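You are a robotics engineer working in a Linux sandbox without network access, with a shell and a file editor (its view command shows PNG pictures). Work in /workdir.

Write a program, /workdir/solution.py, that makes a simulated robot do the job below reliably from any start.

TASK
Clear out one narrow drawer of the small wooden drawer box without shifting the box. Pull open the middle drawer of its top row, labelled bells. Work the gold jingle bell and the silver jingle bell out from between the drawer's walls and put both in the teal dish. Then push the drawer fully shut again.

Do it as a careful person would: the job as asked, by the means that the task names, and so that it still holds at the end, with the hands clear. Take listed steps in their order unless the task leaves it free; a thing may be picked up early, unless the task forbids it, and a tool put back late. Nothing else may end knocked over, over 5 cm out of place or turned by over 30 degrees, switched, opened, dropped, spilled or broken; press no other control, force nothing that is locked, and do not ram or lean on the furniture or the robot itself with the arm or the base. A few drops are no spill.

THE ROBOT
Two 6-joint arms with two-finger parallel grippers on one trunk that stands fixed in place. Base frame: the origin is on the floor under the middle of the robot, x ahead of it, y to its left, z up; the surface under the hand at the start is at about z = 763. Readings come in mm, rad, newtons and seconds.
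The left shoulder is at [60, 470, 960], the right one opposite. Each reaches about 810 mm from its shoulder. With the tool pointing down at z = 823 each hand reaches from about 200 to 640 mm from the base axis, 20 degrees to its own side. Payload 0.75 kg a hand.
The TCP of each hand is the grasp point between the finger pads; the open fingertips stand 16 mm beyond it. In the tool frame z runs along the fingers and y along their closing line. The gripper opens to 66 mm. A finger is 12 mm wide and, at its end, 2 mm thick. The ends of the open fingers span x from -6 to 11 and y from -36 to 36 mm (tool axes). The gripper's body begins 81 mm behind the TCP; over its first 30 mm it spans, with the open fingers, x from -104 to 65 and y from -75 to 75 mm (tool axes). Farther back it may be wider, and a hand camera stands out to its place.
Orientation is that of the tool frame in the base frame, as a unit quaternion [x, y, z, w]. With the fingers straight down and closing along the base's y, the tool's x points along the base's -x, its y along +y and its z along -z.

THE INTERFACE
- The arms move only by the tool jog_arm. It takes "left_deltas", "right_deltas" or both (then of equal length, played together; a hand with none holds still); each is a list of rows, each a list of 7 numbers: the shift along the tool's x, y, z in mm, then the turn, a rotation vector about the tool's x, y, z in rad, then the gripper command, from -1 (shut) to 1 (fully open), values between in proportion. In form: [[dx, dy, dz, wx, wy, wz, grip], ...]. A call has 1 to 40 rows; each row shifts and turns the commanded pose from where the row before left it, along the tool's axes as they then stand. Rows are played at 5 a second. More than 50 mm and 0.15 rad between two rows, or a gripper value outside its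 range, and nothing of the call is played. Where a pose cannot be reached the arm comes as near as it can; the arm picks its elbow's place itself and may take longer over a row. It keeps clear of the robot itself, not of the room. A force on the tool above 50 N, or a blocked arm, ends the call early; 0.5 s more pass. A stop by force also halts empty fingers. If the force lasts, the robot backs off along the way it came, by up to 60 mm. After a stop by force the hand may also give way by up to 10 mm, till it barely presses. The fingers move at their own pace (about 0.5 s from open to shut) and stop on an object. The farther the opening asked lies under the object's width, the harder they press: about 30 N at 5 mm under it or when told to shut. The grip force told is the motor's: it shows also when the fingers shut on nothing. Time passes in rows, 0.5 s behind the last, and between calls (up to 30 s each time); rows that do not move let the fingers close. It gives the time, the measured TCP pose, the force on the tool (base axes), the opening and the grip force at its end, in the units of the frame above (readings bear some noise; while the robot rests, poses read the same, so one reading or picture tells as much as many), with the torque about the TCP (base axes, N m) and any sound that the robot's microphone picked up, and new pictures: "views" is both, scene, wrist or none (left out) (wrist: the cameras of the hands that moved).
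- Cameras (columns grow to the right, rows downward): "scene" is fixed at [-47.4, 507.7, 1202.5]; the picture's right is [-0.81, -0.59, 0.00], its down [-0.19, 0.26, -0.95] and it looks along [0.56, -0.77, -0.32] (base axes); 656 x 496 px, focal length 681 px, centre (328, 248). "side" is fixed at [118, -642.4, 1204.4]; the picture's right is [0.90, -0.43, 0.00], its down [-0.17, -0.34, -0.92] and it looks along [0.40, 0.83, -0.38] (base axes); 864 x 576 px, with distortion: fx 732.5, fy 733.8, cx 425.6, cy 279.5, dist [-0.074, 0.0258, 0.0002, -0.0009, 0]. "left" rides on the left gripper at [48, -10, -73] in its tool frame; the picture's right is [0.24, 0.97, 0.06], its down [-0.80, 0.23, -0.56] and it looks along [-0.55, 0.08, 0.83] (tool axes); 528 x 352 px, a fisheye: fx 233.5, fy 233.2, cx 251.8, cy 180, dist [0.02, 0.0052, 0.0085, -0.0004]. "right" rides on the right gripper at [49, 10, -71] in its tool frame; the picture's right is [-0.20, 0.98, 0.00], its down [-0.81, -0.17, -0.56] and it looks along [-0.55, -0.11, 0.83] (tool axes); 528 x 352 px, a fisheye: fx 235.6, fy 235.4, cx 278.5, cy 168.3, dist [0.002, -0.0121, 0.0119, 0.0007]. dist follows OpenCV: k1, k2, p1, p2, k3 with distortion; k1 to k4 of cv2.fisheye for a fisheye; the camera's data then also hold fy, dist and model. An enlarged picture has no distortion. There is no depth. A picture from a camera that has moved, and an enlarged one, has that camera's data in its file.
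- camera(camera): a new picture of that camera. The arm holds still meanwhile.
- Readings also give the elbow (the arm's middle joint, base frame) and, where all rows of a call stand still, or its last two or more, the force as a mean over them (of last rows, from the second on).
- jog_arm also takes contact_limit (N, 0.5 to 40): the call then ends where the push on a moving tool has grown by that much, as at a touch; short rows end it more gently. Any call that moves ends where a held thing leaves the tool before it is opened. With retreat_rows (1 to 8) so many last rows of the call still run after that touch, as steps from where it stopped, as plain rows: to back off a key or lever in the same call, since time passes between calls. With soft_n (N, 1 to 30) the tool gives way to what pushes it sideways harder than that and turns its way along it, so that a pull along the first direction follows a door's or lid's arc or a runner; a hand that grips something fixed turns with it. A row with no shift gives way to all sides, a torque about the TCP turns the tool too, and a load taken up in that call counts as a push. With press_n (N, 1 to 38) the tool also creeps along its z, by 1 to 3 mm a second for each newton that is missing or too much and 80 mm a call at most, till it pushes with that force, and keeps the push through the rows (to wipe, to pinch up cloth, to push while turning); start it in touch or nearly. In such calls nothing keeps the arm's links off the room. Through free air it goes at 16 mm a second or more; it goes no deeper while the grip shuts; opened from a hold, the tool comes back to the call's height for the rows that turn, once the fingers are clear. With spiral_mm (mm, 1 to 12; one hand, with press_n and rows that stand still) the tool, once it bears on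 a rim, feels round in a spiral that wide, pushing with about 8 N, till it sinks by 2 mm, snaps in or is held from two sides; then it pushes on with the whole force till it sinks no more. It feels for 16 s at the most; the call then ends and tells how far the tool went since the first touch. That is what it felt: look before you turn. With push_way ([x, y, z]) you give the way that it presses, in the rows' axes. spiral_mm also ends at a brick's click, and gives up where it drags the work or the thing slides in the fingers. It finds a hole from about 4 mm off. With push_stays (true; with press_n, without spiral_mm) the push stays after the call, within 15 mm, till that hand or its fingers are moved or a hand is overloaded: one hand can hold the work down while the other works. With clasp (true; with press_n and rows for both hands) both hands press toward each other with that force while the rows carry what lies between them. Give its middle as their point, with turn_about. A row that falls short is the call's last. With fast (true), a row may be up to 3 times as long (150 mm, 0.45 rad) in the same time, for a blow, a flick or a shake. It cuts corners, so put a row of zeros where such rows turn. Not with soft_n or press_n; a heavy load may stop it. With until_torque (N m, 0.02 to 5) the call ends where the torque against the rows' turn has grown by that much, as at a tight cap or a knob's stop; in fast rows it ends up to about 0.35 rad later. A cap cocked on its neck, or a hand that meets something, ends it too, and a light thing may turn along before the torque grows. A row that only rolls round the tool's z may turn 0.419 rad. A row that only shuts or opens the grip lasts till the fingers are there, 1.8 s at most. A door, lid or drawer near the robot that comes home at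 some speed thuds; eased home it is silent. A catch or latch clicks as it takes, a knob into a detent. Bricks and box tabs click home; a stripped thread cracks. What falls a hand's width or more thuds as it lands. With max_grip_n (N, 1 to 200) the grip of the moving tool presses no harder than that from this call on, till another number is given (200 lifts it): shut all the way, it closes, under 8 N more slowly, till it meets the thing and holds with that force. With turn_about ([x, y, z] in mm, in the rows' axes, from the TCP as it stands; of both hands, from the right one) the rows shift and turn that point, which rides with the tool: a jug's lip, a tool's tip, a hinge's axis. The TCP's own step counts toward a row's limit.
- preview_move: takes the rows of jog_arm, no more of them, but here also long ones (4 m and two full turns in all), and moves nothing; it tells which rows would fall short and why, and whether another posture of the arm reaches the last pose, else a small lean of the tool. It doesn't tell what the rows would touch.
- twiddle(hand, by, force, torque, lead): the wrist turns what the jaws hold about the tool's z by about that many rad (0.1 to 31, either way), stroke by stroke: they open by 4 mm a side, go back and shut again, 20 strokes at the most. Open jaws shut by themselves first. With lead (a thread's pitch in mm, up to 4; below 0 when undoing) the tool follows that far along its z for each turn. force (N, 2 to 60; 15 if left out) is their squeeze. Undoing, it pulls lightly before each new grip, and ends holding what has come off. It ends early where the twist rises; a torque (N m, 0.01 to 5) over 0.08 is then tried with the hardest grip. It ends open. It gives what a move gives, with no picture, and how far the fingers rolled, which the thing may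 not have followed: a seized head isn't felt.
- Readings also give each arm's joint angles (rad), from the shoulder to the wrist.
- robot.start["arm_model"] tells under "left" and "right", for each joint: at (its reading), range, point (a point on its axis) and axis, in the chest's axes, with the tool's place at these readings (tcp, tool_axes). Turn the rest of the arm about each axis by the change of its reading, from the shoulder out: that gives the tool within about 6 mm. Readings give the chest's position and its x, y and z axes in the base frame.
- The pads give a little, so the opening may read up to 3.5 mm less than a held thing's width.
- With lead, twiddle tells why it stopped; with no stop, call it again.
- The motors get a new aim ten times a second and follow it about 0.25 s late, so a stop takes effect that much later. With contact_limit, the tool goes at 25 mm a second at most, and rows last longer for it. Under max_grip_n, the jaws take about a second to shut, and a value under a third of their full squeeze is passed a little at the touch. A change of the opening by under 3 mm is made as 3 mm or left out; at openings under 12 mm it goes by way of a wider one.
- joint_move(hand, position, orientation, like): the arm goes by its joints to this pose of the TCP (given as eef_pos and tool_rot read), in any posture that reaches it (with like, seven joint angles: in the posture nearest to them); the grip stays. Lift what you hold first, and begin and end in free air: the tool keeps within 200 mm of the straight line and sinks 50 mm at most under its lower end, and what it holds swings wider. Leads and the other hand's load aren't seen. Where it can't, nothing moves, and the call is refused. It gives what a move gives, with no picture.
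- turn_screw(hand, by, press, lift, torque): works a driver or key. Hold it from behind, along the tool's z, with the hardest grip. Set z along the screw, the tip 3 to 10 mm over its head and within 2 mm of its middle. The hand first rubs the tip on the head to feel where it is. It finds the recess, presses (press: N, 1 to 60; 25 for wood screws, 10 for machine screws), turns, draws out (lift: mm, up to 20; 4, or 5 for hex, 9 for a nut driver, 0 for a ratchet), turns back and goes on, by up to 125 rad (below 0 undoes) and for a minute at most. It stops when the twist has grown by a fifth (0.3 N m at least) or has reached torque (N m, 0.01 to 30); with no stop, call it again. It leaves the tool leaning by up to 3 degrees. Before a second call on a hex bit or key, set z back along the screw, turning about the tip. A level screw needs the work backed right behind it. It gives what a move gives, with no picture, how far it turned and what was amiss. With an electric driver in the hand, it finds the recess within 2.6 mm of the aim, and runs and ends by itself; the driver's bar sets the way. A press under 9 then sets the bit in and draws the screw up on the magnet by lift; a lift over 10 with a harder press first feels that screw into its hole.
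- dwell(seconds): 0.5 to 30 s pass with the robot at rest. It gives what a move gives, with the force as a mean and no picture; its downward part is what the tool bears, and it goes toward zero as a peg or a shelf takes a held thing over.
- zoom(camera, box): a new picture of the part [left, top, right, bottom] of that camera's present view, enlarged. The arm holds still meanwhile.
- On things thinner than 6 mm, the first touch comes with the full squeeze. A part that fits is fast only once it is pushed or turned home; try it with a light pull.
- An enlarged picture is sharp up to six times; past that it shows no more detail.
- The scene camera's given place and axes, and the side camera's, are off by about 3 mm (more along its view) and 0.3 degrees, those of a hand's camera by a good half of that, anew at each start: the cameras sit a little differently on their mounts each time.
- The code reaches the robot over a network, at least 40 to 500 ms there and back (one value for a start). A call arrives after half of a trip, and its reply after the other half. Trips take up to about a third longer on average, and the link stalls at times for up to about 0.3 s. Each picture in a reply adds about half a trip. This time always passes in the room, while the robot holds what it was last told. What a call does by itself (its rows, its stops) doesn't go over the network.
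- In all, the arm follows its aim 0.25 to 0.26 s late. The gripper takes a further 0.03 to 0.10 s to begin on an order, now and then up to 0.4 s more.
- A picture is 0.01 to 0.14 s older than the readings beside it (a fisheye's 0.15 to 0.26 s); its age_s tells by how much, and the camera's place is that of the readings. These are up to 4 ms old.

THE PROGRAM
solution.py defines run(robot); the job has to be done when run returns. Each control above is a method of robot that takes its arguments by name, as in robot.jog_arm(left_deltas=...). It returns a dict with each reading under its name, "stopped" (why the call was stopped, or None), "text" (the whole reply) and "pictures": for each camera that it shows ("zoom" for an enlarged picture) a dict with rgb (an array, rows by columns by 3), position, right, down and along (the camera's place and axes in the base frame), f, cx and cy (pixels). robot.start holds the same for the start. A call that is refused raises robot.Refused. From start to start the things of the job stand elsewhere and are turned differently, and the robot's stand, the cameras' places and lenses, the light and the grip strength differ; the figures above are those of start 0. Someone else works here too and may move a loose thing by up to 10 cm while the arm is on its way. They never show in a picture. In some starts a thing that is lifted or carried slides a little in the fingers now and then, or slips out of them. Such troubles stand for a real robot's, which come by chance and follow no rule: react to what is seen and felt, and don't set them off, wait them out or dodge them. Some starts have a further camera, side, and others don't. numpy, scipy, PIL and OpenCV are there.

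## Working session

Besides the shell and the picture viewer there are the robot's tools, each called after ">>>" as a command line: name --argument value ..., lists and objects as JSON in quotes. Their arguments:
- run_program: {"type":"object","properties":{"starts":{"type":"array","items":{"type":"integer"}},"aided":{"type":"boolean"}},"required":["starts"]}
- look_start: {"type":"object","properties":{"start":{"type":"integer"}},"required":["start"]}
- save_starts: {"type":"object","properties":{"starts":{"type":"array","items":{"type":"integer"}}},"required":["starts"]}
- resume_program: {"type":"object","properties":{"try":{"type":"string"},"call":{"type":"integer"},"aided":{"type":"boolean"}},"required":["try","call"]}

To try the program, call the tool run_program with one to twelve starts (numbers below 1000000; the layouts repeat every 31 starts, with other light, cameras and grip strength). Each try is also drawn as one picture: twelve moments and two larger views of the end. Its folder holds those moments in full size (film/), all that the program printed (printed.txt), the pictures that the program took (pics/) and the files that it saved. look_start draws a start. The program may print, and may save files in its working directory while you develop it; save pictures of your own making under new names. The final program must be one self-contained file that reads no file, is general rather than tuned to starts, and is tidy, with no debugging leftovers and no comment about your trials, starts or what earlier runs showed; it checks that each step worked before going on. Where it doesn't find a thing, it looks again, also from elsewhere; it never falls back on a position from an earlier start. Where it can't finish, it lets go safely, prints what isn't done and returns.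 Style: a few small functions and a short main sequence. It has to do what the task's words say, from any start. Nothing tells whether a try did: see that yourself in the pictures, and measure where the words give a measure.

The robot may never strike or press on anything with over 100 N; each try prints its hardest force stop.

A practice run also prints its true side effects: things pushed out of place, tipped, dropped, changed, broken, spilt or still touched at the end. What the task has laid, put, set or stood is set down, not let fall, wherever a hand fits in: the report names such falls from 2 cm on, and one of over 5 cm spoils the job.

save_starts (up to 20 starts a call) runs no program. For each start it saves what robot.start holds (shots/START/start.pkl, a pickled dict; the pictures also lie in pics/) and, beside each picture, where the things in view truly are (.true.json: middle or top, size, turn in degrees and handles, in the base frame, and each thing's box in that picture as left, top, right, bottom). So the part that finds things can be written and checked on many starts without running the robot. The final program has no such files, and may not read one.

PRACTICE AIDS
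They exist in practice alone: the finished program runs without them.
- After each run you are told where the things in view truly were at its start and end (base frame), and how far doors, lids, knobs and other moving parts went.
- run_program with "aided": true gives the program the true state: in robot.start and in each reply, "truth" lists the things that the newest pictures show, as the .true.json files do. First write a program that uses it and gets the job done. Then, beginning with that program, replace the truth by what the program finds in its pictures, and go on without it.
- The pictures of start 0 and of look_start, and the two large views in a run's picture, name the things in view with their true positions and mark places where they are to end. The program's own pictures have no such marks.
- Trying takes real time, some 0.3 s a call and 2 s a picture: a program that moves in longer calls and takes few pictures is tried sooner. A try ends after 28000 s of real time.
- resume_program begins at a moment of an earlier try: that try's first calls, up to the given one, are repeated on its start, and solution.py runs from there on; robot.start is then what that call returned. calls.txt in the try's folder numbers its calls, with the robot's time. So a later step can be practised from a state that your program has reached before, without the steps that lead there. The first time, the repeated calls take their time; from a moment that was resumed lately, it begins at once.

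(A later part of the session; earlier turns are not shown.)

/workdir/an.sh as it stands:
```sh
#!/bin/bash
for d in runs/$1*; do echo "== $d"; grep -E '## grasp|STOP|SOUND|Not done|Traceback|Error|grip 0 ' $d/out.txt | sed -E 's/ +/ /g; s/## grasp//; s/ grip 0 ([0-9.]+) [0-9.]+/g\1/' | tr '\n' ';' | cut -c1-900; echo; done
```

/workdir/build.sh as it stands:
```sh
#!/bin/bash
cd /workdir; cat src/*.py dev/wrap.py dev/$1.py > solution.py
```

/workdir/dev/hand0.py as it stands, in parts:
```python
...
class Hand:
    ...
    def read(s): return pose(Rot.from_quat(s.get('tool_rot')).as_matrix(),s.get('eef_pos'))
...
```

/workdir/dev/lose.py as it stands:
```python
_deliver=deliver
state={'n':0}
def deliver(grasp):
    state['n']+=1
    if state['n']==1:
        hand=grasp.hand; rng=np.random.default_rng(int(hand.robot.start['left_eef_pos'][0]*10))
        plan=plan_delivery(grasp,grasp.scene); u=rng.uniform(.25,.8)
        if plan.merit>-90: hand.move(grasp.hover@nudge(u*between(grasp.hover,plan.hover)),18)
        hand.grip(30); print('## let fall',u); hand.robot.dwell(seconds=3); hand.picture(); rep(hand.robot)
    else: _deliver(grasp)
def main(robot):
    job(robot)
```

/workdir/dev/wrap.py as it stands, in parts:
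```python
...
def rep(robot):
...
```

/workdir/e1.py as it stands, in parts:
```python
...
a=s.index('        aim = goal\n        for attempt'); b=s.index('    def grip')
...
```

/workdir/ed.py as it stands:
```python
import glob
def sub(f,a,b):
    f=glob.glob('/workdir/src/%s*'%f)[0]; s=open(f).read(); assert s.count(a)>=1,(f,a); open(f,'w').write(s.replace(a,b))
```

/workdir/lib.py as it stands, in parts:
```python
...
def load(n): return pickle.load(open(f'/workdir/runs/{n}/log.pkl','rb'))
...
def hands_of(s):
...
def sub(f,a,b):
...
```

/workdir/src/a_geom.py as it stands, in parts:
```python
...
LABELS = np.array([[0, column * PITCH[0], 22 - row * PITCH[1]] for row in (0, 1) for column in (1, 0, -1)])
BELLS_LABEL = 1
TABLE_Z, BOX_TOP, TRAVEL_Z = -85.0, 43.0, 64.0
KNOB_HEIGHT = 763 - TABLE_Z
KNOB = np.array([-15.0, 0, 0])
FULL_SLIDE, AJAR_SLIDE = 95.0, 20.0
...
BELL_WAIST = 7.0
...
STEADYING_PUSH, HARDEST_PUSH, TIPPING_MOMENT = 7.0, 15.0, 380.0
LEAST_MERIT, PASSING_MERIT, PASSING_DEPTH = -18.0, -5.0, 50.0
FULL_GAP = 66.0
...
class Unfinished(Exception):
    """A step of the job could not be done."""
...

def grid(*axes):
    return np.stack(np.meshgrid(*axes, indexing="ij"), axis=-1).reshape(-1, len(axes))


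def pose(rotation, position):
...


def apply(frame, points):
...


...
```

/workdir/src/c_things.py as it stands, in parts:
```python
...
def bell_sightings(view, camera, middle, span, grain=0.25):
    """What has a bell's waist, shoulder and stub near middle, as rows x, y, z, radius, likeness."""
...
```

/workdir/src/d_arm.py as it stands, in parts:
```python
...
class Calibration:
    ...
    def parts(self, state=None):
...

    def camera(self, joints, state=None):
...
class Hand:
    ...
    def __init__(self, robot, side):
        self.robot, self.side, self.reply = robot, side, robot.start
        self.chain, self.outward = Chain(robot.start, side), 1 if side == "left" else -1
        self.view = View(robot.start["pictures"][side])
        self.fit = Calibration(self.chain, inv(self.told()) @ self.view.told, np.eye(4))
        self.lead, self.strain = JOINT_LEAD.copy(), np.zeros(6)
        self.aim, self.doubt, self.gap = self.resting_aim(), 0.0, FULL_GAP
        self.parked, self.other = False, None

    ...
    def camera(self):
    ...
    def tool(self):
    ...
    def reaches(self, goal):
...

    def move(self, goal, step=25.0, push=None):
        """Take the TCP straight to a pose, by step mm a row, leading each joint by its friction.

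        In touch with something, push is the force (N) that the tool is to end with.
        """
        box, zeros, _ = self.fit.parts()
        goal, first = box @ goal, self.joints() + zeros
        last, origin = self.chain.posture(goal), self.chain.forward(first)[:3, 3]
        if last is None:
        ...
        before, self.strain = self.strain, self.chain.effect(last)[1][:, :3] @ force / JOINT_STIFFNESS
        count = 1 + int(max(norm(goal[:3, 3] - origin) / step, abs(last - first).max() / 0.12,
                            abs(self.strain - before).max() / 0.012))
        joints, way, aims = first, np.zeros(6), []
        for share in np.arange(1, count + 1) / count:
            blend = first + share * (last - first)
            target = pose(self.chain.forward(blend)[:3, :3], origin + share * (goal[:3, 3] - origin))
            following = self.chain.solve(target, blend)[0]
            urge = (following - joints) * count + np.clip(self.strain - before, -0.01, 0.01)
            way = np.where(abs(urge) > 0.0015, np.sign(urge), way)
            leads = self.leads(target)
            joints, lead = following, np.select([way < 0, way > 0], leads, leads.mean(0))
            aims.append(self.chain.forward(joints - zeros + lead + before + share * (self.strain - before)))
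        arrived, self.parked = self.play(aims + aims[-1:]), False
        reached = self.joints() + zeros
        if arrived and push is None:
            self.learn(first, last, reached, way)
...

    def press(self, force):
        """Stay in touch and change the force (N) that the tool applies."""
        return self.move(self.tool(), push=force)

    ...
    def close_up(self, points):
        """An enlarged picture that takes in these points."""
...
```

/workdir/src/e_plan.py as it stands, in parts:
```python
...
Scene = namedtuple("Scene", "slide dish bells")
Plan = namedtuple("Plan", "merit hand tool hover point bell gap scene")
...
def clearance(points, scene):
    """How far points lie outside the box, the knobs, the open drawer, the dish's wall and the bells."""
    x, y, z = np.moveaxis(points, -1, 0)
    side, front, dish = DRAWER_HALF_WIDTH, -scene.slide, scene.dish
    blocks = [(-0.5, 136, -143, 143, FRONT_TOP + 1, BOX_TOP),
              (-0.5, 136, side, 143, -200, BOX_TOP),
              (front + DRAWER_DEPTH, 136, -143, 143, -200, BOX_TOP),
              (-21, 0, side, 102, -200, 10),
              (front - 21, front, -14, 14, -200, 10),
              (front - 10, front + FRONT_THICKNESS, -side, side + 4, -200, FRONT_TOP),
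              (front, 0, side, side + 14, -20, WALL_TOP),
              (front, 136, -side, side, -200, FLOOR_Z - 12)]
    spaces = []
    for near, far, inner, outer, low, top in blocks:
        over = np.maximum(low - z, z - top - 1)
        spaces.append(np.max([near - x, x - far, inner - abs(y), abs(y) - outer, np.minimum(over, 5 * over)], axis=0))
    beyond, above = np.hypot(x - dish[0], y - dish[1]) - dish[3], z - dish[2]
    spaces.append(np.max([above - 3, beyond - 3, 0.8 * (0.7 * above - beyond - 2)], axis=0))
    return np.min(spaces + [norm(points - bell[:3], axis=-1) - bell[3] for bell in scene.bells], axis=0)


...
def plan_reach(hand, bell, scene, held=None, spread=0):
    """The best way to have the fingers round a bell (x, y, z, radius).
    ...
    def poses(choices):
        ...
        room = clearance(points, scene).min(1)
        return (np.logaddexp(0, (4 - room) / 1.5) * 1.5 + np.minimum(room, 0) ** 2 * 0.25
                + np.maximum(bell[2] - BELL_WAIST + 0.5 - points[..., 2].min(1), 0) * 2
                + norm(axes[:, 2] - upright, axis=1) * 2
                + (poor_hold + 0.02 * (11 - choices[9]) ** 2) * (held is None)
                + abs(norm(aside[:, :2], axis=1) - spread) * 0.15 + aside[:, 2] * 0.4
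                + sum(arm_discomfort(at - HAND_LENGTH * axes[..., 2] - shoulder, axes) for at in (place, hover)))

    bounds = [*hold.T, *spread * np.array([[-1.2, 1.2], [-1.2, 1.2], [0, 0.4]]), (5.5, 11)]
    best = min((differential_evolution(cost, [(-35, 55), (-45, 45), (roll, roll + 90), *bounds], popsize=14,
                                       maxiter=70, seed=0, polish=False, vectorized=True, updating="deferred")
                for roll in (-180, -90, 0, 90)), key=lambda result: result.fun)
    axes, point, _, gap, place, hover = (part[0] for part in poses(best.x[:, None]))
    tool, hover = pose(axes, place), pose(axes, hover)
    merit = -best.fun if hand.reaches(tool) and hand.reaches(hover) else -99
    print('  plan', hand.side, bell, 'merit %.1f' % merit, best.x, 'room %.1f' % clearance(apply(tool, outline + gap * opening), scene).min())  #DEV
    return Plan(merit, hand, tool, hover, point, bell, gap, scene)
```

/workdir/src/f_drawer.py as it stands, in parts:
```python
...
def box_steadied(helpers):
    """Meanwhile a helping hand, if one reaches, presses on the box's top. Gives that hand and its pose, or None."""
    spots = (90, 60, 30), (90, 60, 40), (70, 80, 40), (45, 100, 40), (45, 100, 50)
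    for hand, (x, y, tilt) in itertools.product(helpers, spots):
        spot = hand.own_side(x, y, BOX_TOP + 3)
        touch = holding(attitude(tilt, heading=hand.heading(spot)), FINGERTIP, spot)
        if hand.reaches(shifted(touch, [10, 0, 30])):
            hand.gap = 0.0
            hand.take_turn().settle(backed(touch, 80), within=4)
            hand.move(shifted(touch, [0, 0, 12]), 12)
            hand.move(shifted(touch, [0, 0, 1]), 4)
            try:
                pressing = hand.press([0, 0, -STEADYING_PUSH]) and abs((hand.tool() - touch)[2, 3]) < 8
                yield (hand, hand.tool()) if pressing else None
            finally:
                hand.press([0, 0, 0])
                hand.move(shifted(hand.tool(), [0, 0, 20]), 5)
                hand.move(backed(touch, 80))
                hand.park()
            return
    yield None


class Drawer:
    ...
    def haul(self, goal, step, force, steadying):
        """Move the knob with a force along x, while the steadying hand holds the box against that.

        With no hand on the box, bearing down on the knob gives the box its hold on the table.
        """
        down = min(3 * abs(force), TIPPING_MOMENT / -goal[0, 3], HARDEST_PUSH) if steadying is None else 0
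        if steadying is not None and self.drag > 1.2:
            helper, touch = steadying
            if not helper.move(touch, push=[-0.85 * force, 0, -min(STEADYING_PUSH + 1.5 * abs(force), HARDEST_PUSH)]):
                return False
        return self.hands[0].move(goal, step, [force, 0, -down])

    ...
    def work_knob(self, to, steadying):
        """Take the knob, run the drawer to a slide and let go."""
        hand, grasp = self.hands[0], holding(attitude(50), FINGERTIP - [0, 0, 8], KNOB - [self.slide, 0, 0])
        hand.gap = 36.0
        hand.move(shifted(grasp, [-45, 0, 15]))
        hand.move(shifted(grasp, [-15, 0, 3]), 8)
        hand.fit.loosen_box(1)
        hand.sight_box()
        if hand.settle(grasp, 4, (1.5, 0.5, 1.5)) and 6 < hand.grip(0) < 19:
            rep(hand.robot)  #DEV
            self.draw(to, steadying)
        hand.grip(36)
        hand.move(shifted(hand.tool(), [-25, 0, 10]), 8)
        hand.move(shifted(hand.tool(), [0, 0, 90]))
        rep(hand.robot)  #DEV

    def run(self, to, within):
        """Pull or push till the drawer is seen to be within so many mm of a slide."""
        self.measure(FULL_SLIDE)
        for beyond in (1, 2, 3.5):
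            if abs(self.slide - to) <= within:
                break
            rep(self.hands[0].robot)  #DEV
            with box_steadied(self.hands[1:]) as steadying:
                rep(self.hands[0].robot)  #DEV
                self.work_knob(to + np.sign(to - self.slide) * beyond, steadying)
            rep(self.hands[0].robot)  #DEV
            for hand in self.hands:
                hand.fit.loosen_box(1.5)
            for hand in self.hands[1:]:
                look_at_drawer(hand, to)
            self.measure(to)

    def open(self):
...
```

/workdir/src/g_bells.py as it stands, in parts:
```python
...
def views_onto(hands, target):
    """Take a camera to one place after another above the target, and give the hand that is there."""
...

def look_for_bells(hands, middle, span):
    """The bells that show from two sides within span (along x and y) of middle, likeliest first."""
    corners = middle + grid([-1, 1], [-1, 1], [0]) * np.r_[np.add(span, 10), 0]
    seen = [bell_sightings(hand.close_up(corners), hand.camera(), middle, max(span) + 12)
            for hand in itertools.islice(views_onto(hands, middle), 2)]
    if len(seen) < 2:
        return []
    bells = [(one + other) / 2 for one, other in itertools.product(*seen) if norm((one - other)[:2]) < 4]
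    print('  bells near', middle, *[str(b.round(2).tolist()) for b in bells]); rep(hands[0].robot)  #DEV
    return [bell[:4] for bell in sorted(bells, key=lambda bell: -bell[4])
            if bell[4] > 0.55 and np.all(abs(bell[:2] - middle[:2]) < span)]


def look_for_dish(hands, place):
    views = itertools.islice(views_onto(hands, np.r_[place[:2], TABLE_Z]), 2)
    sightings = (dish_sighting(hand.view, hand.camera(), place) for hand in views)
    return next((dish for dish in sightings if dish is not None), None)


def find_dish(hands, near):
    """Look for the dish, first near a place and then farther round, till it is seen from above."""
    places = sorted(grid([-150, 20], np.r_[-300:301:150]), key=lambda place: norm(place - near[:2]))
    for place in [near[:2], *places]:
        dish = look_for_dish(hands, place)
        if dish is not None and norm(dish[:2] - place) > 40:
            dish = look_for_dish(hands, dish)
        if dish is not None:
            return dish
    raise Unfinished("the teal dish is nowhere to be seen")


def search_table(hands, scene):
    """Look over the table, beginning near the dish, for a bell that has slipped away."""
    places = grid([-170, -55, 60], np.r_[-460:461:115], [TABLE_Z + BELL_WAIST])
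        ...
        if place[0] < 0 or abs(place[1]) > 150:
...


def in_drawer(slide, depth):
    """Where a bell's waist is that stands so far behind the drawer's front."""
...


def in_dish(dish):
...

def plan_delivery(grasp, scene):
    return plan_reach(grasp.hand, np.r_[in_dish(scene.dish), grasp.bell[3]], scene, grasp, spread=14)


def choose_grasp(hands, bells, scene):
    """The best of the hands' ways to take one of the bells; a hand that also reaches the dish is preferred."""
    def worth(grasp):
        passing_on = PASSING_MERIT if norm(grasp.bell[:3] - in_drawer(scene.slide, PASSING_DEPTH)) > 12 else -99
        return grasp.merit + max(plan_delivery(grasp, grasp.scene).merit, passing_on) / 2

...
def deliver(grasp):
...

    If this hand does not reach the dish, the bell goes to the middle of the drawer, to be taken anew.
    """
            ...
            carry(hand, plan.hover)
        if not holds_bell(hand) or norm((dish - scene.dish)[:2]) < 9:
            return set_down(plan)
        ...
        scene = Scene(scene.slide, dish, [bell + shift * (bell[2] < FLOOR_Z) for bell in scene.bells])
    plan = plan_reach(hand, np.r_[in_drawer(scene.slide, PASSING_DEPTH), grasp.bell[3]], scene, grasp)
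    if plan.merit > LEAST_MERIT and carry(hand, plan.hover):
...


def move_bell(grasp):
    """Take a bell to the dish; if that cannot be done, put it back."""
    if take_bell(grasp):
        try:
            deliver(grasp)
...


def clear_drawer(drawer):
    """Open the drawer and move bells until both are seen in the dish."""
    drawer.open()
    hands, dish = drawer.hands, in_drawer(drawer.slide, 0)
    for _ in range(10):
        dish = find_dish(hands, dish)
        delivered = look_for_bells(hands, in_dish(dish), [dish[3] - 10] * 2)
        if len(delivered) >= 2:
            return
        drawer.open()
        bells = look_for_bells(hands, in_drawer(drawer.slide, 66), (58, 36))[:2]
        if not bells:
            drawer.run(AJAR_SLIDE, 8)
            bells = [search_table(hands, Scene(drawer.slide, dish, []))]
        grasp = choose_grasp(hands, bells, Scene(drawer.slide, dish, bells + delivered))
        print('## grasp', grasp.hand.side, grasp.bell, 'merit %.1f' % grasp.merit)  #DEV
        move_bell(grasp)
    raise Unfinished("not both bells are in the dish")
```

```bash
cd /workdir
for d in runs/023*; do echo "== $d"; grep -A1 'let fall' $d/out.txt | tail -1 | sed -E 's/ +/ /g' | cut -c1-170;  grep -E '## grasp|STOP|Not done|Traceback|Error|grip 0 ' $d/out.txt | sed -E 's/ +/ /g; s/## grasp//; s/ grip 0 ([0-9.]+) [0-9.]+/g\1/' | cut -c1-70 | uniq -c | sed -E 's/^ +1 //'| tr '\n' ';' | cut -c1-900; echo; done; du -sh runs; df -h . | tail -1
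```

```text
== runs/023_start3001
 TRUTH #90 bell [-34. 0.3 0. ] 92.9 jing [-69.4 9.8 -6. ] 0 sort [-126.1 -155.6 -72. ] 0 jing [-157.5 -45.2 -77. ] 74 smal [ 68.3 1.2 -21. ] 0
g14.9; right [-28.3 -7.1 -7. 8.2] merit -3.4;g14.2; right [-68.4 9.9 -7. 8.2] merit -4.9;g14.2;g14.9; right [-157.1 -43.8 -78. 8.1] merit -0.0;g14.6;g14.9;

== runs/023_start3002
 TRUTH #107 bell [-38. -0.1 0. ] 92.9 jing [-60.5 28.8 -6. ] 0 sort [-102.8 -166.6 -71. ] 0 jing [ -61.7 -47.4 -100. ] 180 smal [ 65.1 -0. -21. ] 0
g15.0; right [-31.4 -3.8 -7. 8. ] merit -2.8;g14.0; right [-55.4 28.8 -7. 8. ] merit -5.1;g14.4;g14.8; right [ 60.1 -436.2 -78. 9.1] merit -0.0;g15.0;g14.8; right [ 5.1 -425. -78. 7. ] merit -0.0;      2 g15.0; right [ 4.2 -363.8 -78. 7.1] merit -0.0;      2 g15.0;STOP stopped in row 2 (left hand): the force on the tool passed its li;g14.8; right [ 50.6 -446.5 -78. 9.1] merit -0.0;g15.0;g14.8; right [ 3.5 -383.2 -78. 8. ] merit -0.0;      2 g15.0; right [ 4. -371.8 -78. 7.1] merit -0.0;g14.8;g15.0; right [ 2.8 -397. -78. 7.2] merit -0.0;g15.0;g14.8;STOP stopped in row 2 (left hand): the force on the tool passed its li;g15.0; right [ -4.1 -397. -78. 7.1] merit -0.0;Not done: not both bells are in the dish;g15.0;

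== runs/023_start3003
 TRUTH #100 bell [-35. -0.6 0. ] 93.5 jing [-4.5 24.8 -5. ] 0 sort [ -97.8 -190.4 -71. ] 0 jing [-20.7 -84.9 -78. ] 115 smal [ 68. 0.3 -21. ] 0
g15.2; left [-35.8 -4.6 -7. 8.5] merit -0.8;g15.0; right [-2.7 25.6 -7. 8.5] merit -8.3;g14.5;g15.2; right [ 91.5 -430.8 -78. 8.2] merit -0.0;      2 g15.2; right [ 98. -428.8 -78. 8.5] merit -0.0;      2 g15.2; right [ 99.5 -427.9 -78. 8.4] merit -0.0;      2 g15.2; right [ 104. -427. -78. 8.6] merit -0.0;      2 g15.2; right [ 103.5 -426.6 -78. 8.6] merit -0.0;      2 g15.2; right [ 107.8 -427. -78. 8.8] merit -0.0;      2 g15.2; right [ 75. -409.9 -78. 8.1] merit -0.0;      2 g15.2; right [ 110.4 -426. -78. 8.8] merit -0.0;Not done: not both bells are in the dish;g15.2;

== runs/023_start3004
 TRUTH #112 bell [-34. 0.8 0. ] 91.6 jing [-64.2 15.5 -5. ] 0 sort [ -71.7 -126.6 -71. ] 0 jing [-41.4 -58.3 -78. ] 115 smal [ 68. -0.2 -20. ] 0
g14.8; right [-48.6 -7.1 -7. 8. ] merit -0.9;g14.4; right [-62.8 17.4 -7. 8. ] merit -3.3;g14.1;g14.8; right [-41.2 -58.1 -78. 7.4] merit -3.6;g14.4;g15.2;

== runs/023_start3005
 TRUTH #108 bell [-32.1 0.1 0. ] 91.3 jing [-44.3 18.9 -4. ] 0 sort [-117.7 -189.5 -71. ] 0 jing [ -70.2 -245.6 -75. ] 0 smal [ 68.5 0.2 -21. ] 0
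g15.0; left [-44.5 -27.5 -7. 9.2] merit -1.9;g16.5; left [-43. 18.6 -7. 9.1] merit -2.1;g16.5;g15.0; right [ -68.8 -245.4 -78. 9.4] merit -0.0;g16.5;g15.0;

4.5G	runs
/dev/vda        252G  6.3G   75G   8% /
```

```bash
cd /workdir && cat > t46.py <<'E'
import glob,re,numpy as np,ast
for d in sorted(glob.glob('runs/023*')+glob.glob('runs/019_start2033')):
    out=[]
    for l in open(d+'/out.txt'):
        m=re.match(r'  bells near \[(.*?)\](.*)',l)
        if m and m[1].split()[2]=='-78.':
            mid=np.array(m[1].split(),float)
            for b in re.findall(r'\[.*?\]',m[2]):
                b=np.array(ast.literal_eval(b))
                if b[4]>0.5 and (abs(b[:2]-mid[:2])<65).all() and all(np.hypot(*(b-o)[:2])>12 or b[4]>o[4]+.05 for o in out): out.append(b)
    print(d,[(round(b[0]),round(b[1]),float(b[3]),float(b[4])) for b in out])
E
python t46.py; python - <<'E'
from lib import *
log=load('023_start3003')
ims=[];n0=0
for i,(n,k,o) in enumerate(log):
    if 170<i<330 and n=='zoom':
        n0+=1
        if n0%2: p=o['pictures']['zoom']['rgb']; im=cv2.resize(p,(330,330)); cv2.putText(im,str(i),(5,20),0,.6,(255,0,0),2); ims.append(im)
ims=(ims+[ims[0]*0]*12)[:12]
cv2.imwrite('v/a.png',np.vstack([np.hstack(ims[i:i+4]) for i in (0,4,8)])[...,::-1])
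E
```

```text
runs/019_start2033 [(-107, -160, 8.75, 1.42), (3, -89, 7.12, 0.56), (-14, 180, 7.0, 0.61), (-9, 91, 7.0, 0.68), (2, 101, 7.0, 0.61)]
runs/023_start3001 [(-124, -143, 8.5, 1.49), (-8, -91, 8.12, 0.78), (-157, -44, 8.12, 0.9)]
runs/023_start3002 [(-96, -150, 8.25, 1.37), (-8, -91, 8.25, 0.63), (4, -402, 8.75, 0.51), (9, -359, 7.12, 0.54), (-8, 90, 7.25, 0.73), (2, 99, 7.0, 0.63), (6, 64, 7.62, 0.55), (52, -415, 8.12, 0.51), (60, -436, 9.12, 0.6), (7, -253, 7.12, 0.51), (5, -425, 7.0, 0.57), (4, -281, 7.12, 0.51), (2, -300, 7.25, 0.53), (-8, 0, 7.88, 0.57), (7, -59, 8.0, 0.53), (0, -379, 8.12, 0.53), (51, -446, 9.12, 0.58), (-83, -155, 8.12, 1.41), (-4, -397, 7.12, 0.57), (10, -310, 7.12, 0.54)]
runs/023_start3003 [(-81, -188, 8.75, 1.54), (3, -92, 7.25, 0.51), (3, -14, 8.5, 0.52), (-8, 91, 7.0, 0.75), (58, -413, 8.75, 0.59), (66, -434, 9.12, 0.66), (74, -491, 7.12, 0.54), (76, -471, 7.0, 0.54), (77, -456, 8.5, 0.52), (77, -440, 8.25, 0.51), (81, -520, 7.12, 0.52), (92, -431, 8.25, 0.68), (-8, -93, 7.0, 0.72), (8, -66, 8.0, 0.55), (2, 10, 7.75, 0.56), (86, -361, 9.0, 0.51), (78, -397, 7.5, 0.55), (64, -396, 9.88, 0.58), (1, 9, 7.62, 0.62), (70, -409, 8.75, 0.59), (79, -430, 9.12, 0.66), (86, -487, 7.62, 0.55), (88, -467, 7.12, 0.53), (90, -452, 8.38, 0.51), (94, -517, 7.12, 0.52), (104, -427, 8.62, 0.72), (-29, -171, 7.25, 0.51), (82, -342, 7.38, 0.51), (98, -358, 9.12, 0.52), (89, -404, 7.62, 0.62)]
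runs/023_start3004 [(-74, -139, 8.25, 1.49), (-41, -58, 7.38, 0.75), (-8, -91, 8.25, 0.69)]
runs/023_start3005 [(-107, -198, 9.75, 1.04), (-69, -245, 9.38, 0.89)]
```

View /workdir/v/a.png

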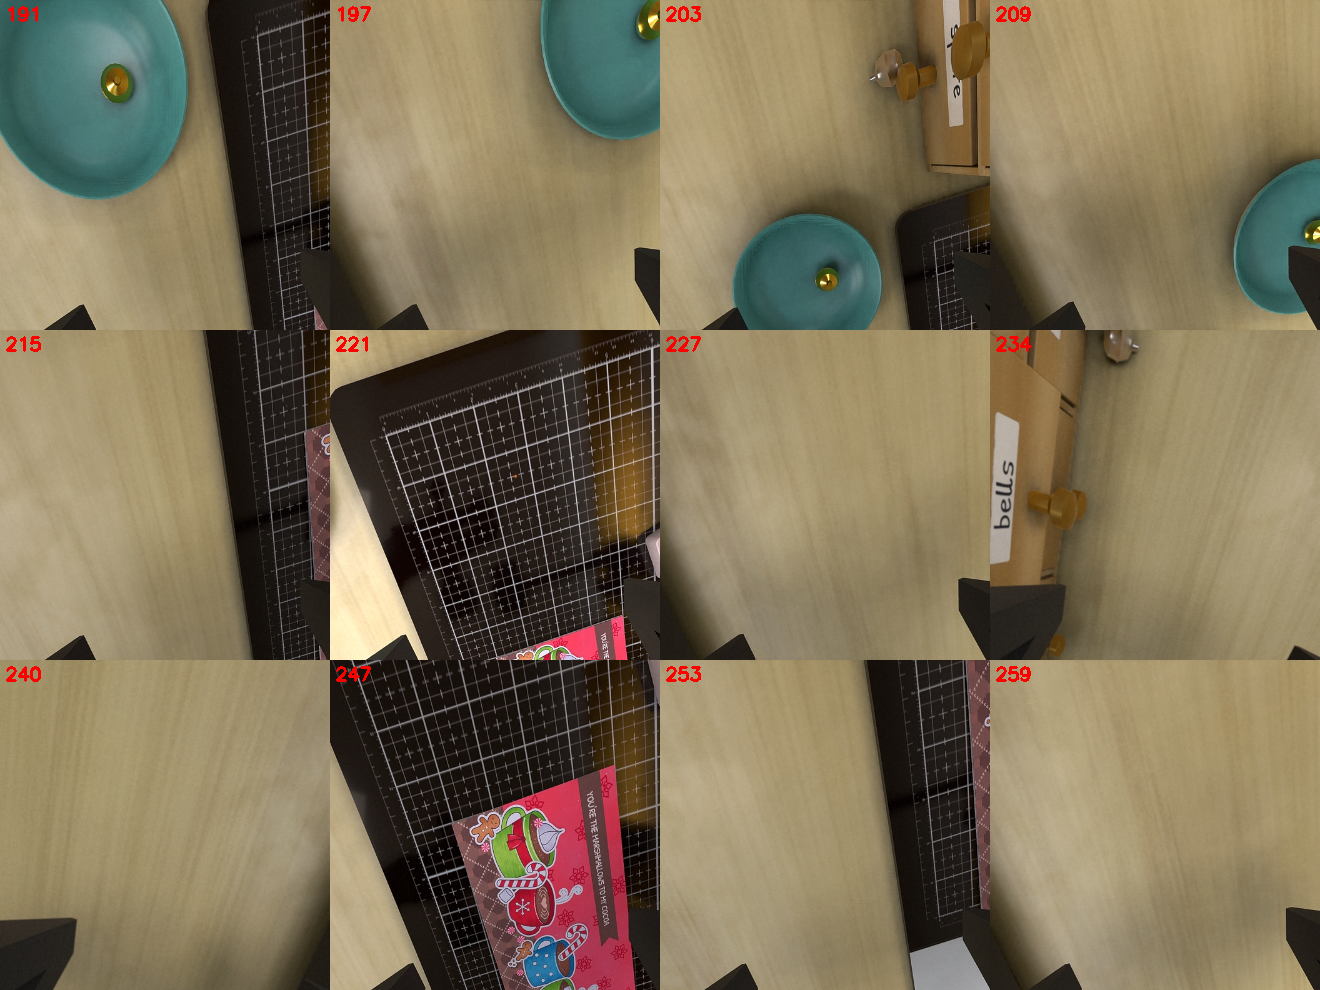

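```bash
cd /workdir && grep -B7 -A3 STOP runs/023_start3002/out.txt | sed -E 's/ +/ /g; s/(jing|sort) \[[^]]*\] [0-9]+ ?//g' | cut -c1-150; grep -oE 'smal \[[^]]*\]' runs/023_start3002/out.txt | uniq | sed -E 's/smal //; s/ +/ /g; s/ -2[01]\.[0-9]? ?//' | tr '\n' ' ' | cut -c1-1200
```

```text
 move r [-101.4 0.4 7. ] err [-1.5 0.7 0.2] F [-17.8 -18.2 5.3] gap 15.0 t 1269.0 # 726
 leg lag 1.5 crept -1.9 drag 2.7
 TRUTH #726 bell [-44.3 4.5 0. ] 82.6 smal [ 47.5 11.1 -21. ] 0
 move l [82.7 65.2 60.9] err [-1.7 1.2 -0.3] F [ 30.3 -14.9 28.2] gap 0.0 t 1270.1 # 727
 move r [-81.9 0.4 7. ] err [-2.5 0.4 -0.2] F [-18.6 -16.9 3.8] gap 15.0 t 1272.8 # 728
 leg lag 2.5 crept -1.7 drag 3.2
 TRUTH #728 bell [-26.3 6.4 0. ] 64.6 smal [ 47.5 11.1 -21. ] 0
STOP stopped in row 2 (left hand): the force on the tool passed its limit at 50 N (the readings
 move l [82.7 65.2 60.9] err [-0.8 2.4 0.1] F [ 8.7 -5.5 2. ] gap 0.0 t 1274.1 # 729
 grip 36 36.0 0.1
 move r [-109.4 0.9 16.9] err [0.4 0.9 1.9] F [ 9.8 18.5 -7.3] gap 36.0 t 1277.0 # 731
--
 move r [-81.4 -2.9 6.5] err [-1. 1.1 -0.4] F [-18.3 -18.3 4.8] gap 14.8 t 2516.8 # 1448
 leg lag 1.0 crept -0.9 drag 2.5
 TRUTH #1448 bell [-40.6 10.7 0. ] 62.8 smal [ 31. 20.3 -21. ] 0
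 move l [84.2 66.6 60.7] err [-1.1 0.4 0.1] F [-1.7 4.7 15.6] gap 0.0 t 2517.9 # 1449
 move r [-48.9 -2.9 6.5] err [-1.8 1.6 -0.1] F [-19.5 -16.9 5.2] gap 14.8 t 2520.6 # 1450
 leg lag 1.8 crept -1.0 drag 2.8
 TRUTH #1450 bell [-9.8 15.3 0. ] 31.0 smal [ 31. 20.3 -21. ] 0
STOP stopped in row 2 (left hand): the force on the tool passed its limit at 50 N (the readings
 move l [84.2 66.6 60.7] err [-1. 1.2 0.1] F [10.5 -6.1 2. ] gap 0.0 t 2521.9 # 1451
 grip 36 35.8 0.1
 move r [-75.8 -1.1 16.3] err [0. 0.9 4.6] F [10.8 17.1 -7.4] gap 35.8 t 2524.8 # 1453
[ 69.1 0.2] [ 68.1 0.1] [ 67.1 0.1] [ 66.1 0.] [ 65.1 -0.] [ 65. 1.] [ 65.1 -0.] [ 64.1 0.9] [ 63.1 0.9] [ 64.1 0.9] [ 63.1 0.9] [ 60. 2.7] [ 60. 1.7] [ 59. 2.7] [ 58.9 3.7] [ 57.9 3.6] [ 56.9 4.6] [ 56.8 5.6] [ 55.8 5.5] [ 54.8 6.5] [ 53.7 8.4] [ 52.7 8.4] [ 52.6 9.4] [ 52.7 8.4] [ 52.6 9.4] [ 51.6 9.3] [ 50.6 10.3] [ 49.6 10.2] [ 49.6 9.2] [ 48.6 9.2] [ 48.6 10.2] [ 47.5 11.1] [ 46.5 11.1] [ 45.5 11.] [ 45.5 12.] [ 44.5 12.] [ 44.4 13.] [ 43.4 12.9] [ 43.4 13.9] [ 42.4 13.9] [ 41.4 13.8] [ 41.3 14.8] [ 40.3 15.8] [ 39.2 16.7] [ 39.3 15.7] [ 39.2 16.7] [ 37.2 16.6] [ 36.2 16.6] [ 36.2 17.6] [ 35.2 17.5] [ 35.1 18.5] [ 34.1 18.5] [ 33.1 18.4] [ 33.1 19.4] [ 32.1 19.4] [ 32. 20.4] [ 31. 20.3] [ 31.1 19.3] [ 31. 20.3] [ 30. 20.3] [ 29. 21.2] [ 27.9 22.2] [ 28.9 23.2] 
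```

```bash
cd /workdir && awk '/bells near/{exit} {print}' runs/023_start3002/out.txt | sed -E 's/ +/ /g; s/(jing|sort) \[[^]]*\] [0-9]+ ?//g' | grep -v sight | tail -52 | head -44 | cut -c1-120
```

```text
 grip 0 15.0 33.0
 TRUTH #46 bell [58.1 -0.3 0. ] -0.0 smal [ 68.1 0.1 -21. ] 0
 move r [-26.5 0.4 8.2] err [ 3.4 -0.4 0.2] F [24.4 29.9 -7.9] gap 15.0 t 82.2 # 47
 leg lag 3.4 crept 0.5 drag 0.0
 TRUTH #47 bell [55.1 -0.5 0. ] 3.2 smal [ 68.1 0.1 -21. ] 0
 move r [-30.1 0.4 8.2] err [ 1.9 -0.9 0.4] F [19.9 20.3 -7.9] gap 15.0 t 84.1 # 48
 leg lag 1.9 crept 1.5 drag 1.1
 TRUTH #48 bell [49.1 -0.8 0. ] 7.9 smal [ 67.1 0.1 -21. ] 0
 move l [61.9 84.9 61. ] err [-1.6 -0.7 0. ] F [ 26.1 -20.5 24.3] gap 0.0 t 85.2 # 49
 move r [-49.2 0.4 8.2] err [ 0.7 -0.6 0.3] F [21.9 23.9 -7.4] gap 15.0 t 87.8 # 50
 leg lag 0.7 crept 1.6 drag 1.8
 TRUTH #50 bell [29.1 -0.8 0. ] 27.7 smal [ 67.1 0.1 -21. ] 0
 move l [61.9 84.9 61. ] err [-1.6 -0.7 -0.1] F [-15.3 7. 16. ] gap 0.0 t 88.9 # 51
 move r [-93.4 0.4 8.2] err [ 2.1 -0.7 0.1] F [20. 20. -7.8] gap 15.0 t 92.2 # 52
 leg lag 2.1 crept 1.7 drag 2.0
 TRUTH #52 bell [-14. -0.9 0. ] 70.7 smal [ 67.1 0.1 -21. ] 0
 move l [61.9 84.9 61. ] err [-2. -0.7 0. ] F [-2.5 -3.7 19.6] gap 0.0 t 93.3 # 53
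 move r [-98.4 0.4 8.2] err [ 0.8 -0.4 0.3] F [18.9 20.3 -7. ] gap 15.0 t 95.2 # 54
 leg lag 0.8 crept 2.0 drag 2.7
 TRUTH #54 bell [-19. -0.2 0. ] 75.9 smal [ 66.1 0. -21. ] 0
 move l [61.9 84.9 61. ] err [-2. -0.7 -0.1] F [-11.5 3.8 18.5] gap 0.0 t 96.3 # 55
 move r [-103.2 0.4 8.2] err [ 1.8 -0.4 0.2] F [20.1 18.4 -6.6] gap 15.0 t 97.8 # 56
 leg lag 1.8 crept 2.0 drag 3.0
 TRUTH #56 bell [-23. -0.4 0. ] 79.9 smal [ 66.1 0. -21. ] 0
 move l [61.9 84.9 61. ] err [-1.9 -0.6 -0.3] F [ 21.9 -19.6 28.3] gap 0.0 t 98.8 # 57
 move r [-113.2 0.4 8.2] err [-0.9 -0.6 -0. ] F [18.4 19.2 -7.3] gap 15.0 t 103.1 # 58
 TRUTH #58 bell [-36. -0. 0.] 92.7 smal [ 66.1 0. -21. ] 0
 move l [61.9 84.9 61. ] err [-3.4 0.3 0.1] F [ 16.8 -13.3 7.6] gap 0.0 t 104.4 # 59
 move r [-114.1 -0.2 8.2] err [-1.6 0.6 0.3] F [ -2.3 -12.5 -3.6] gap 15.0 t 105.7 # 60
 move l [61.9 84.9 61. ] err [-3.5 0.3 0.1] F [-5. 4.7 7.2] gap 0.0 t 106.8 # 61
 move r [-115.7 0.3 8.5] err [-0.1 -0.4 0.2] F [ -6.3 -15.9 -5.6] gap 15.0 t 108.1 # 62
 grip 36 36.0 0.1
 move r [-140.9 0. 18.4] err [ 0.9 -2.5 -1.4] F [ 6.6 11.1 -7.6] gap 36.0 t 111.9 # 64
 move r [-140. -2.5 107. ] err [-1. -1.1 -0.7] F [-1.1 -1.3 -8.7] gap 36.0 t 113.6 # 65
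 TRUTH #65 bell [-38. -0.1 0. ] 92.9 smal [ 65.1 -0. -21. ] 0
 move l [58.4 85. 61.1] err [ 0.2 -0.1 0.4] F [ 3.7 -3.6 -6. ] gap 0.0 t 115.1 # 66
 move l [58.6 84.9 81.5] err [-0.3 0.3 -0.1] F [ 0.4 0.3 -8.2] gap 0.0 t 117.0 # 67
 move l [ 19.6 111.2 121.6] err [ 1.3 0.2 -1.4] F [ 24. -16.8 1. ] gap 0.0 t 118.7 # 68
 move l [-317.2 416.5 204.1] err [-1.9 -3.1 1.2] F [11.3 -4.9 3.6] gap 0.0 t 122.0 # 69
 TRUTH #69 bell [-38. -0.1 0. ] 92.9 smal [ 65.1 -0. -21. ] 0
 move r [-270.1 -413.2 204.6] err [-1. -0.8 3.7] F [10.1 3.9 4.8] gap 36.0 t 125.3 # 70
 move l [-141.9 12.8 126.3] err [-1.8 0.4 1.1] F [-9.2 16.5 -1.5] gap 0.0 t 128.8 # 71
 label contrast 0.54 slide 92.8
 move l [-312.1 417.3 204. ] err [-2.4 -0.2 -0.5] F [12.2 -3.8 4.2] gap 0.0 t 132.8 # 73
```

```bash
cd /workdir
cat > e1.py <<'E'
from ed import sub
sub('d','def move(self, goal, step=25.0, push=None):','def move(self, goal, step=25.0, push=None, travels=True):')
sub('d','urge = (following - joints) * count + np','urge = (following - joints) * count * travels + np')
sub('d','''    def press(self, force):
        """Stay in touch and change the force (N) that the tool applies."""
        return self.move(self.tool(), push=force)''','''    def press(self, touch, force):
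        """Stay in touch at a pose and change the force (N) that the tool applies."""
        return self.move(touch, push=force, travels=False)''')
sub('f','hand.press([0, 0, -STEADYING_PUSH])','hand.press(hand.tool(), [0, 0, -STEADYING_PUSH])')
sub('f','hand.press([0, 0, 0])','hand.press(hand.tool(), [0, 0, 0])')
sub('f','helper.move(touch, push=[','helper.press(touch, [')
sub('f','for beyond in (1, 2, 3.5):','for beyond in (1.2, 2.2, 3.5):')
s=open('src/g_bells.py').read()
a=s.index('def look_for_bells'); b=s.index('def look_for_dish')
s=s[:a]+'''def look_for_bells(hands, middle, span, expected=0):
    """The bells that show from two sides within span (along x and y) of middle, likeliest first.

    While they are fewer than expected, the hands look from further sides.
    """
    corners = middle + grid([-1, 1], [-1, 1], [0]) * np.r_[np.add(span, 10), 0]
    sightings, matches, bells = [], [], []
    for looks, hand in zip(range(1, 7), views_onto(hands, middle)):
        seen = bell_sightings(hand.close_up(corners), hand.camera(), middle, max(span) + 12)
        matches += [(one + other) / 2 for one, other in itertools.product(seen, sightings) if apart(one, other) < 4]
        sightings, bells = [*sightings, *seen], []
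        for *bell, likeness in sorted(matches, key=lambda match: -match[4]):
            if likeness > 0.55 and np.all(abs(bell[:2] - middle[:2]) < span) and all(apart(bell, b) > 12 for b in bells):
                bells.append(np.array(bell))
        if looks >= 2 and len(bells) >= expected:
            break
    print('  bells near', middle, *[str(b.round(2).tolist()) for b in matches]); rep(hands[0].robot)  #DEV
    return bells


'''+s[b:]
a=s.index('def search_table'); b=s.index('def in_drawer')
s=s[:a]+'''def search_table(hands, dish):
    """Look over the table in front of the box, beginning near the dish, for a bell that has slipped away."""
    places = grid([-75, -185, -295], np.r_[-440:441:110], [TABLE_Z + BELL_WAIST])
    for place in sorted(places, key=lambda place: apart(place, dish)):
        for bell in look_for_bells(hands, place, (60, 60)):
            if apart(bell, dish) > dish[3] - 8:
                return bell
    raise Unfinished("a bell is nowhere to be seen")


'''+s[b:]
a=s.index('def clear_drawer')
s=s[:a]+'''def clear_drawer(drawer):
    """Open the drawer and move bells until both are seen in the dish.

    Before a search of the table the emptied drawer is pushed most of the way in, so that it hides nothing.
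    """
    drawer.open()
    hands, dish, expected, emptied = drawer.hands, in_drawer(drawer.slide, 0), 0, False
    for _ in range(8):
        dish = find_dish(hands, dish)
        delivered = look_for_bells(hands, in_dish(dish), [dish[3] - 10] * 2, expected)
        if len(delivered) >= 2:
            return
        if not emptied:
            drawer.open()
            bells = look_for_bells(hands, in_drawer(drawer.slide, 66), (58, 36), 2 - len(delivered))[:2]
            emptied = not bells
        if emptied:
            drawer.run(AJAR_SLIDE, 8)
            bells = [search_table(hands, dish)]
        move_bell(choose_grasp(hands, bells, Scene(drawer.slide, dish, bells + delivered)))
        expected = len(delivered) + 1
    raise Unfinished("not both bells are in the dish")


'''
open('src/g_bells.py','w').write(s)
sub('g','''    """Take a bell to the dish; if that cannot be done, put it back."""
''','''    """Take a bell to the dish; if that cannot be done, put it back."""
    print('## grasp', grasp.hand.side, grasp.bell, 'merit %.1f' % grasp.merit)  #DEV
''')
sub('g','norm(place - near[:2])','apart(place, near)')
sub('g','norm(dish[:2] - place) > 40','apart(dish, place) > 40')
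sub('g','norm((dish - scene.dish)[:2]) < 9','apart(dish, scene.dish) < 9')
sub('g','''def plan_delivery(''','''def passing_place(scene):
    """Where a bell is put down for the other hand, or for a better grasp."""
    return in_drawer(scene.slide, 50) if scene.slide > 80 else np.array([-120, 0, TABLE_Z + BELL_WAIST])


def plan_delivery(''')
sub('g','norm(grasp.bell[:3] - in_drawer(scene.slide, PASSING_DEPTH)) > 12','apart(grasp.bell, passing_place(scene)) > 12')
sub('g','np.r_[in_drawer(scene.slide, PASSING_DEPTH), grasp.bell[3]]','np.r_[passing_place(scene), grasp.bell[3]]')
sub('g','the bell goes to the middle of the drawer, to be taken anew','the bell goes to the passing place, to be taken anew')
sub('a','LEAST_MERIT, PASSING_MERIT, PASSING_DEPTH = -18.0, -5.0, 50.0','LEAST_MERIT, PASSING_MERIT = -18.0, -5.0')
sub('a','''def grid(''','''def apart(one, other):
    """The distance between two places as seen from above."""
    return np.hypot(one[0] - other[0], one[1] - other[1])


def grid(''')
sub('a','KNOB = np.array([-15.0, 0, 0])','KNOBS = LABELS - LABELS[BELLS_LABEL] + [-15, 0, 0]')
sub('f','KNOB - [self.slide, 0, 0]','KNOBS[BELLS_LABEL] - [self.slide, 0, 0]')
sub('e','''              (-21, 0, side, 102, -200, 10),
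''','''              (-21, 0, 84, 103, -10, 10),
              (-21, 0, 84, 103, -69, -52),
''')
E
python e1.py; sed -i 's/KNOBS = LABELS - LABELS\[BELLS_LABEL\] + \[-15, 0, 0\]/KNOB = np.array([-15.0, 0, 0])/' src/a_geom.py; sed -i 's/KNOBS\[BELLS_LABEL\]/KNOB/' src/f_drawer.py
python - <<'E'
from lib import *
H,dish=hands_of(3003%31)
for b in ([-24,-85],[-24,-93],[-20,-110],[-18,-60],[-30,-50],[-45,0],[-55,-10]):
    for h in H: plan_reach(h,np.r_[b,-78,8.5],Scene(20,dish,[]))
E
```

```text
  plan left [-24.  -85.  -78.    8.5] merit -3.2 [ 28.   35.6 123.4   3.7   0.   12.    0.    0.    0.   11. ] room 3.6
  plan right [-24.  -85.  -78.    8.5] merit -3.1 [  24.3  -39.7 -116.4    3.3    0.    11.6    0.     0.     0.    10.8] room 3.5
  plan left [-24.  -93.  -78.    8.5] merit -99.0 [ 20.4  32.4 119.2   2.7   0.   11.1   0.    0.    0.   11. ] room 4.0
  plan right [-24.  -93.  -78.    8.5] merit -2.5 [  24.3  -24.8 -131.5    2.8    0.    11.1    0.     0.     0.    11. ] room 3.8
  plan left [ -20.  -110.   -78.     8.5] merit -99.0 [ 24.6  37.  111.7   3.6   0.   13.5   0.    0.    0.   10.7] room 1.1
  plan right [ -20.  -110.   -78.     8.5] merit -3.2 [ 27.8 -10.2  14.6   2.3   0.   12.8   0.    0.    0.   10.9] room 3.7
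  plan left [-18.  -60.  -78.    8.5] merit -99.0 [ 15.5  43.4 105.9   4.4   0.   13.5   0.    0.    0.    5.5] room -1.1
  plan right [-18.  -60.  -78.    8.5] merit -10.5 [ 31.  -10.9  28.3   0.5   0.   14.4   0.    0.    0.    5.5] room -1.4
  plan left [-30.  -50.  -78.    8.5] merit -5.0 [ 10.8  31.8 -88.3   2.9   0.   14.1   0.    0.    0.   10.7] room 2.7
  plan right [-30.  -50.  -78.    8.5] merit -4.8 [ 30.5 -19.1  26.6   2.2   0.   13.7   0.    0.    0.   11. ] room 2.4
  plan left [-45.    0.  -78.    8.5] merit -5.1 [ 15.   19.3 -53.5   3.6   0.   11.1   0.    0.    0.   11. ] room -0.0
  plan right [-45.    0.  -78.    8.5] merit -5.1 [ 14.  -19.9  56.2   3.5   0.   11.    0.    0.    0.   11. ] room -0.0
  plan left [-55.  -10.  -78.    8.5] merit -1.0 [ 11.7  20.1 -61.1   3.3   0.   11.    0.    0.    0.   10.8] room 8.7
  plan right [-55.  -10.  -78.    8.5] merit -1.0 [ 16.3 -16.7  46.9   3.4   0.   11.    0.    0.    0.   10.9] room 8.7
```

```bash
cd /workdir && cat > e1.py <<'E'
from ed import sub
s=open('src/e_plan.py').read()
a=s.index('    bounds = [*hold.T')
s=s[:a]+'''    def best_plan(roll):
        asides = spread * np.array([[-1.2, 1.2], [-1.2, 1.2], [0, 0.4]])
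        best = differential_evolution(cost, [(-35, 55), (-45, 45), (roll, roll + 90), *hold.T, *asides, (5.5, 11)],
                                      popsize=14, maxiter=70, seed=0, polish=False, vectorized=True, updating="deferred")
        axes, point, _, gap, place, hover = (part[0] for part in poses(best.x[:, None]))
        tool, hover = pose(axes, place), pose(axes, hover)
        merit = -best.fun if hand.reaches(tool) and hand.reaches(hover) else -99
        notes.append((merit, '  plan %s %s merit %.1f %s room %.1f' % (hand.side, bell, merit, best.x, clearance(apply(tool, outline + gap * opening), scene).min())))  #DEV
        if roll == 90: print(max(notes)[1])  #DEV
        return Plan(merit, hand, tool, hover, point, bell, gap, scene)

    notes = []  #DEV
    return max(map(best_plan, (-180, -90, 0, 90)), key=lambda plan: plan.merit)


'''
open('src/e_plan.py','w').write(s)
sub('g','''    for place in sorted(places, key=lambda place: apart(place, dish)):
''','''    clear_of_trunk = apply(hands[0].fit.parts()[0], places)[:, 0] > 230
    for place in sorted(places[clear_of_trunk], key=lambda place: apart(place, dish)):
''')
E
python e1.py; ./build.sh lose; rm -rf runs/023*/pics runs/00[1-9]*/pics runs/023_start300[23]/log.pkl
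```

```text
(no output)
```

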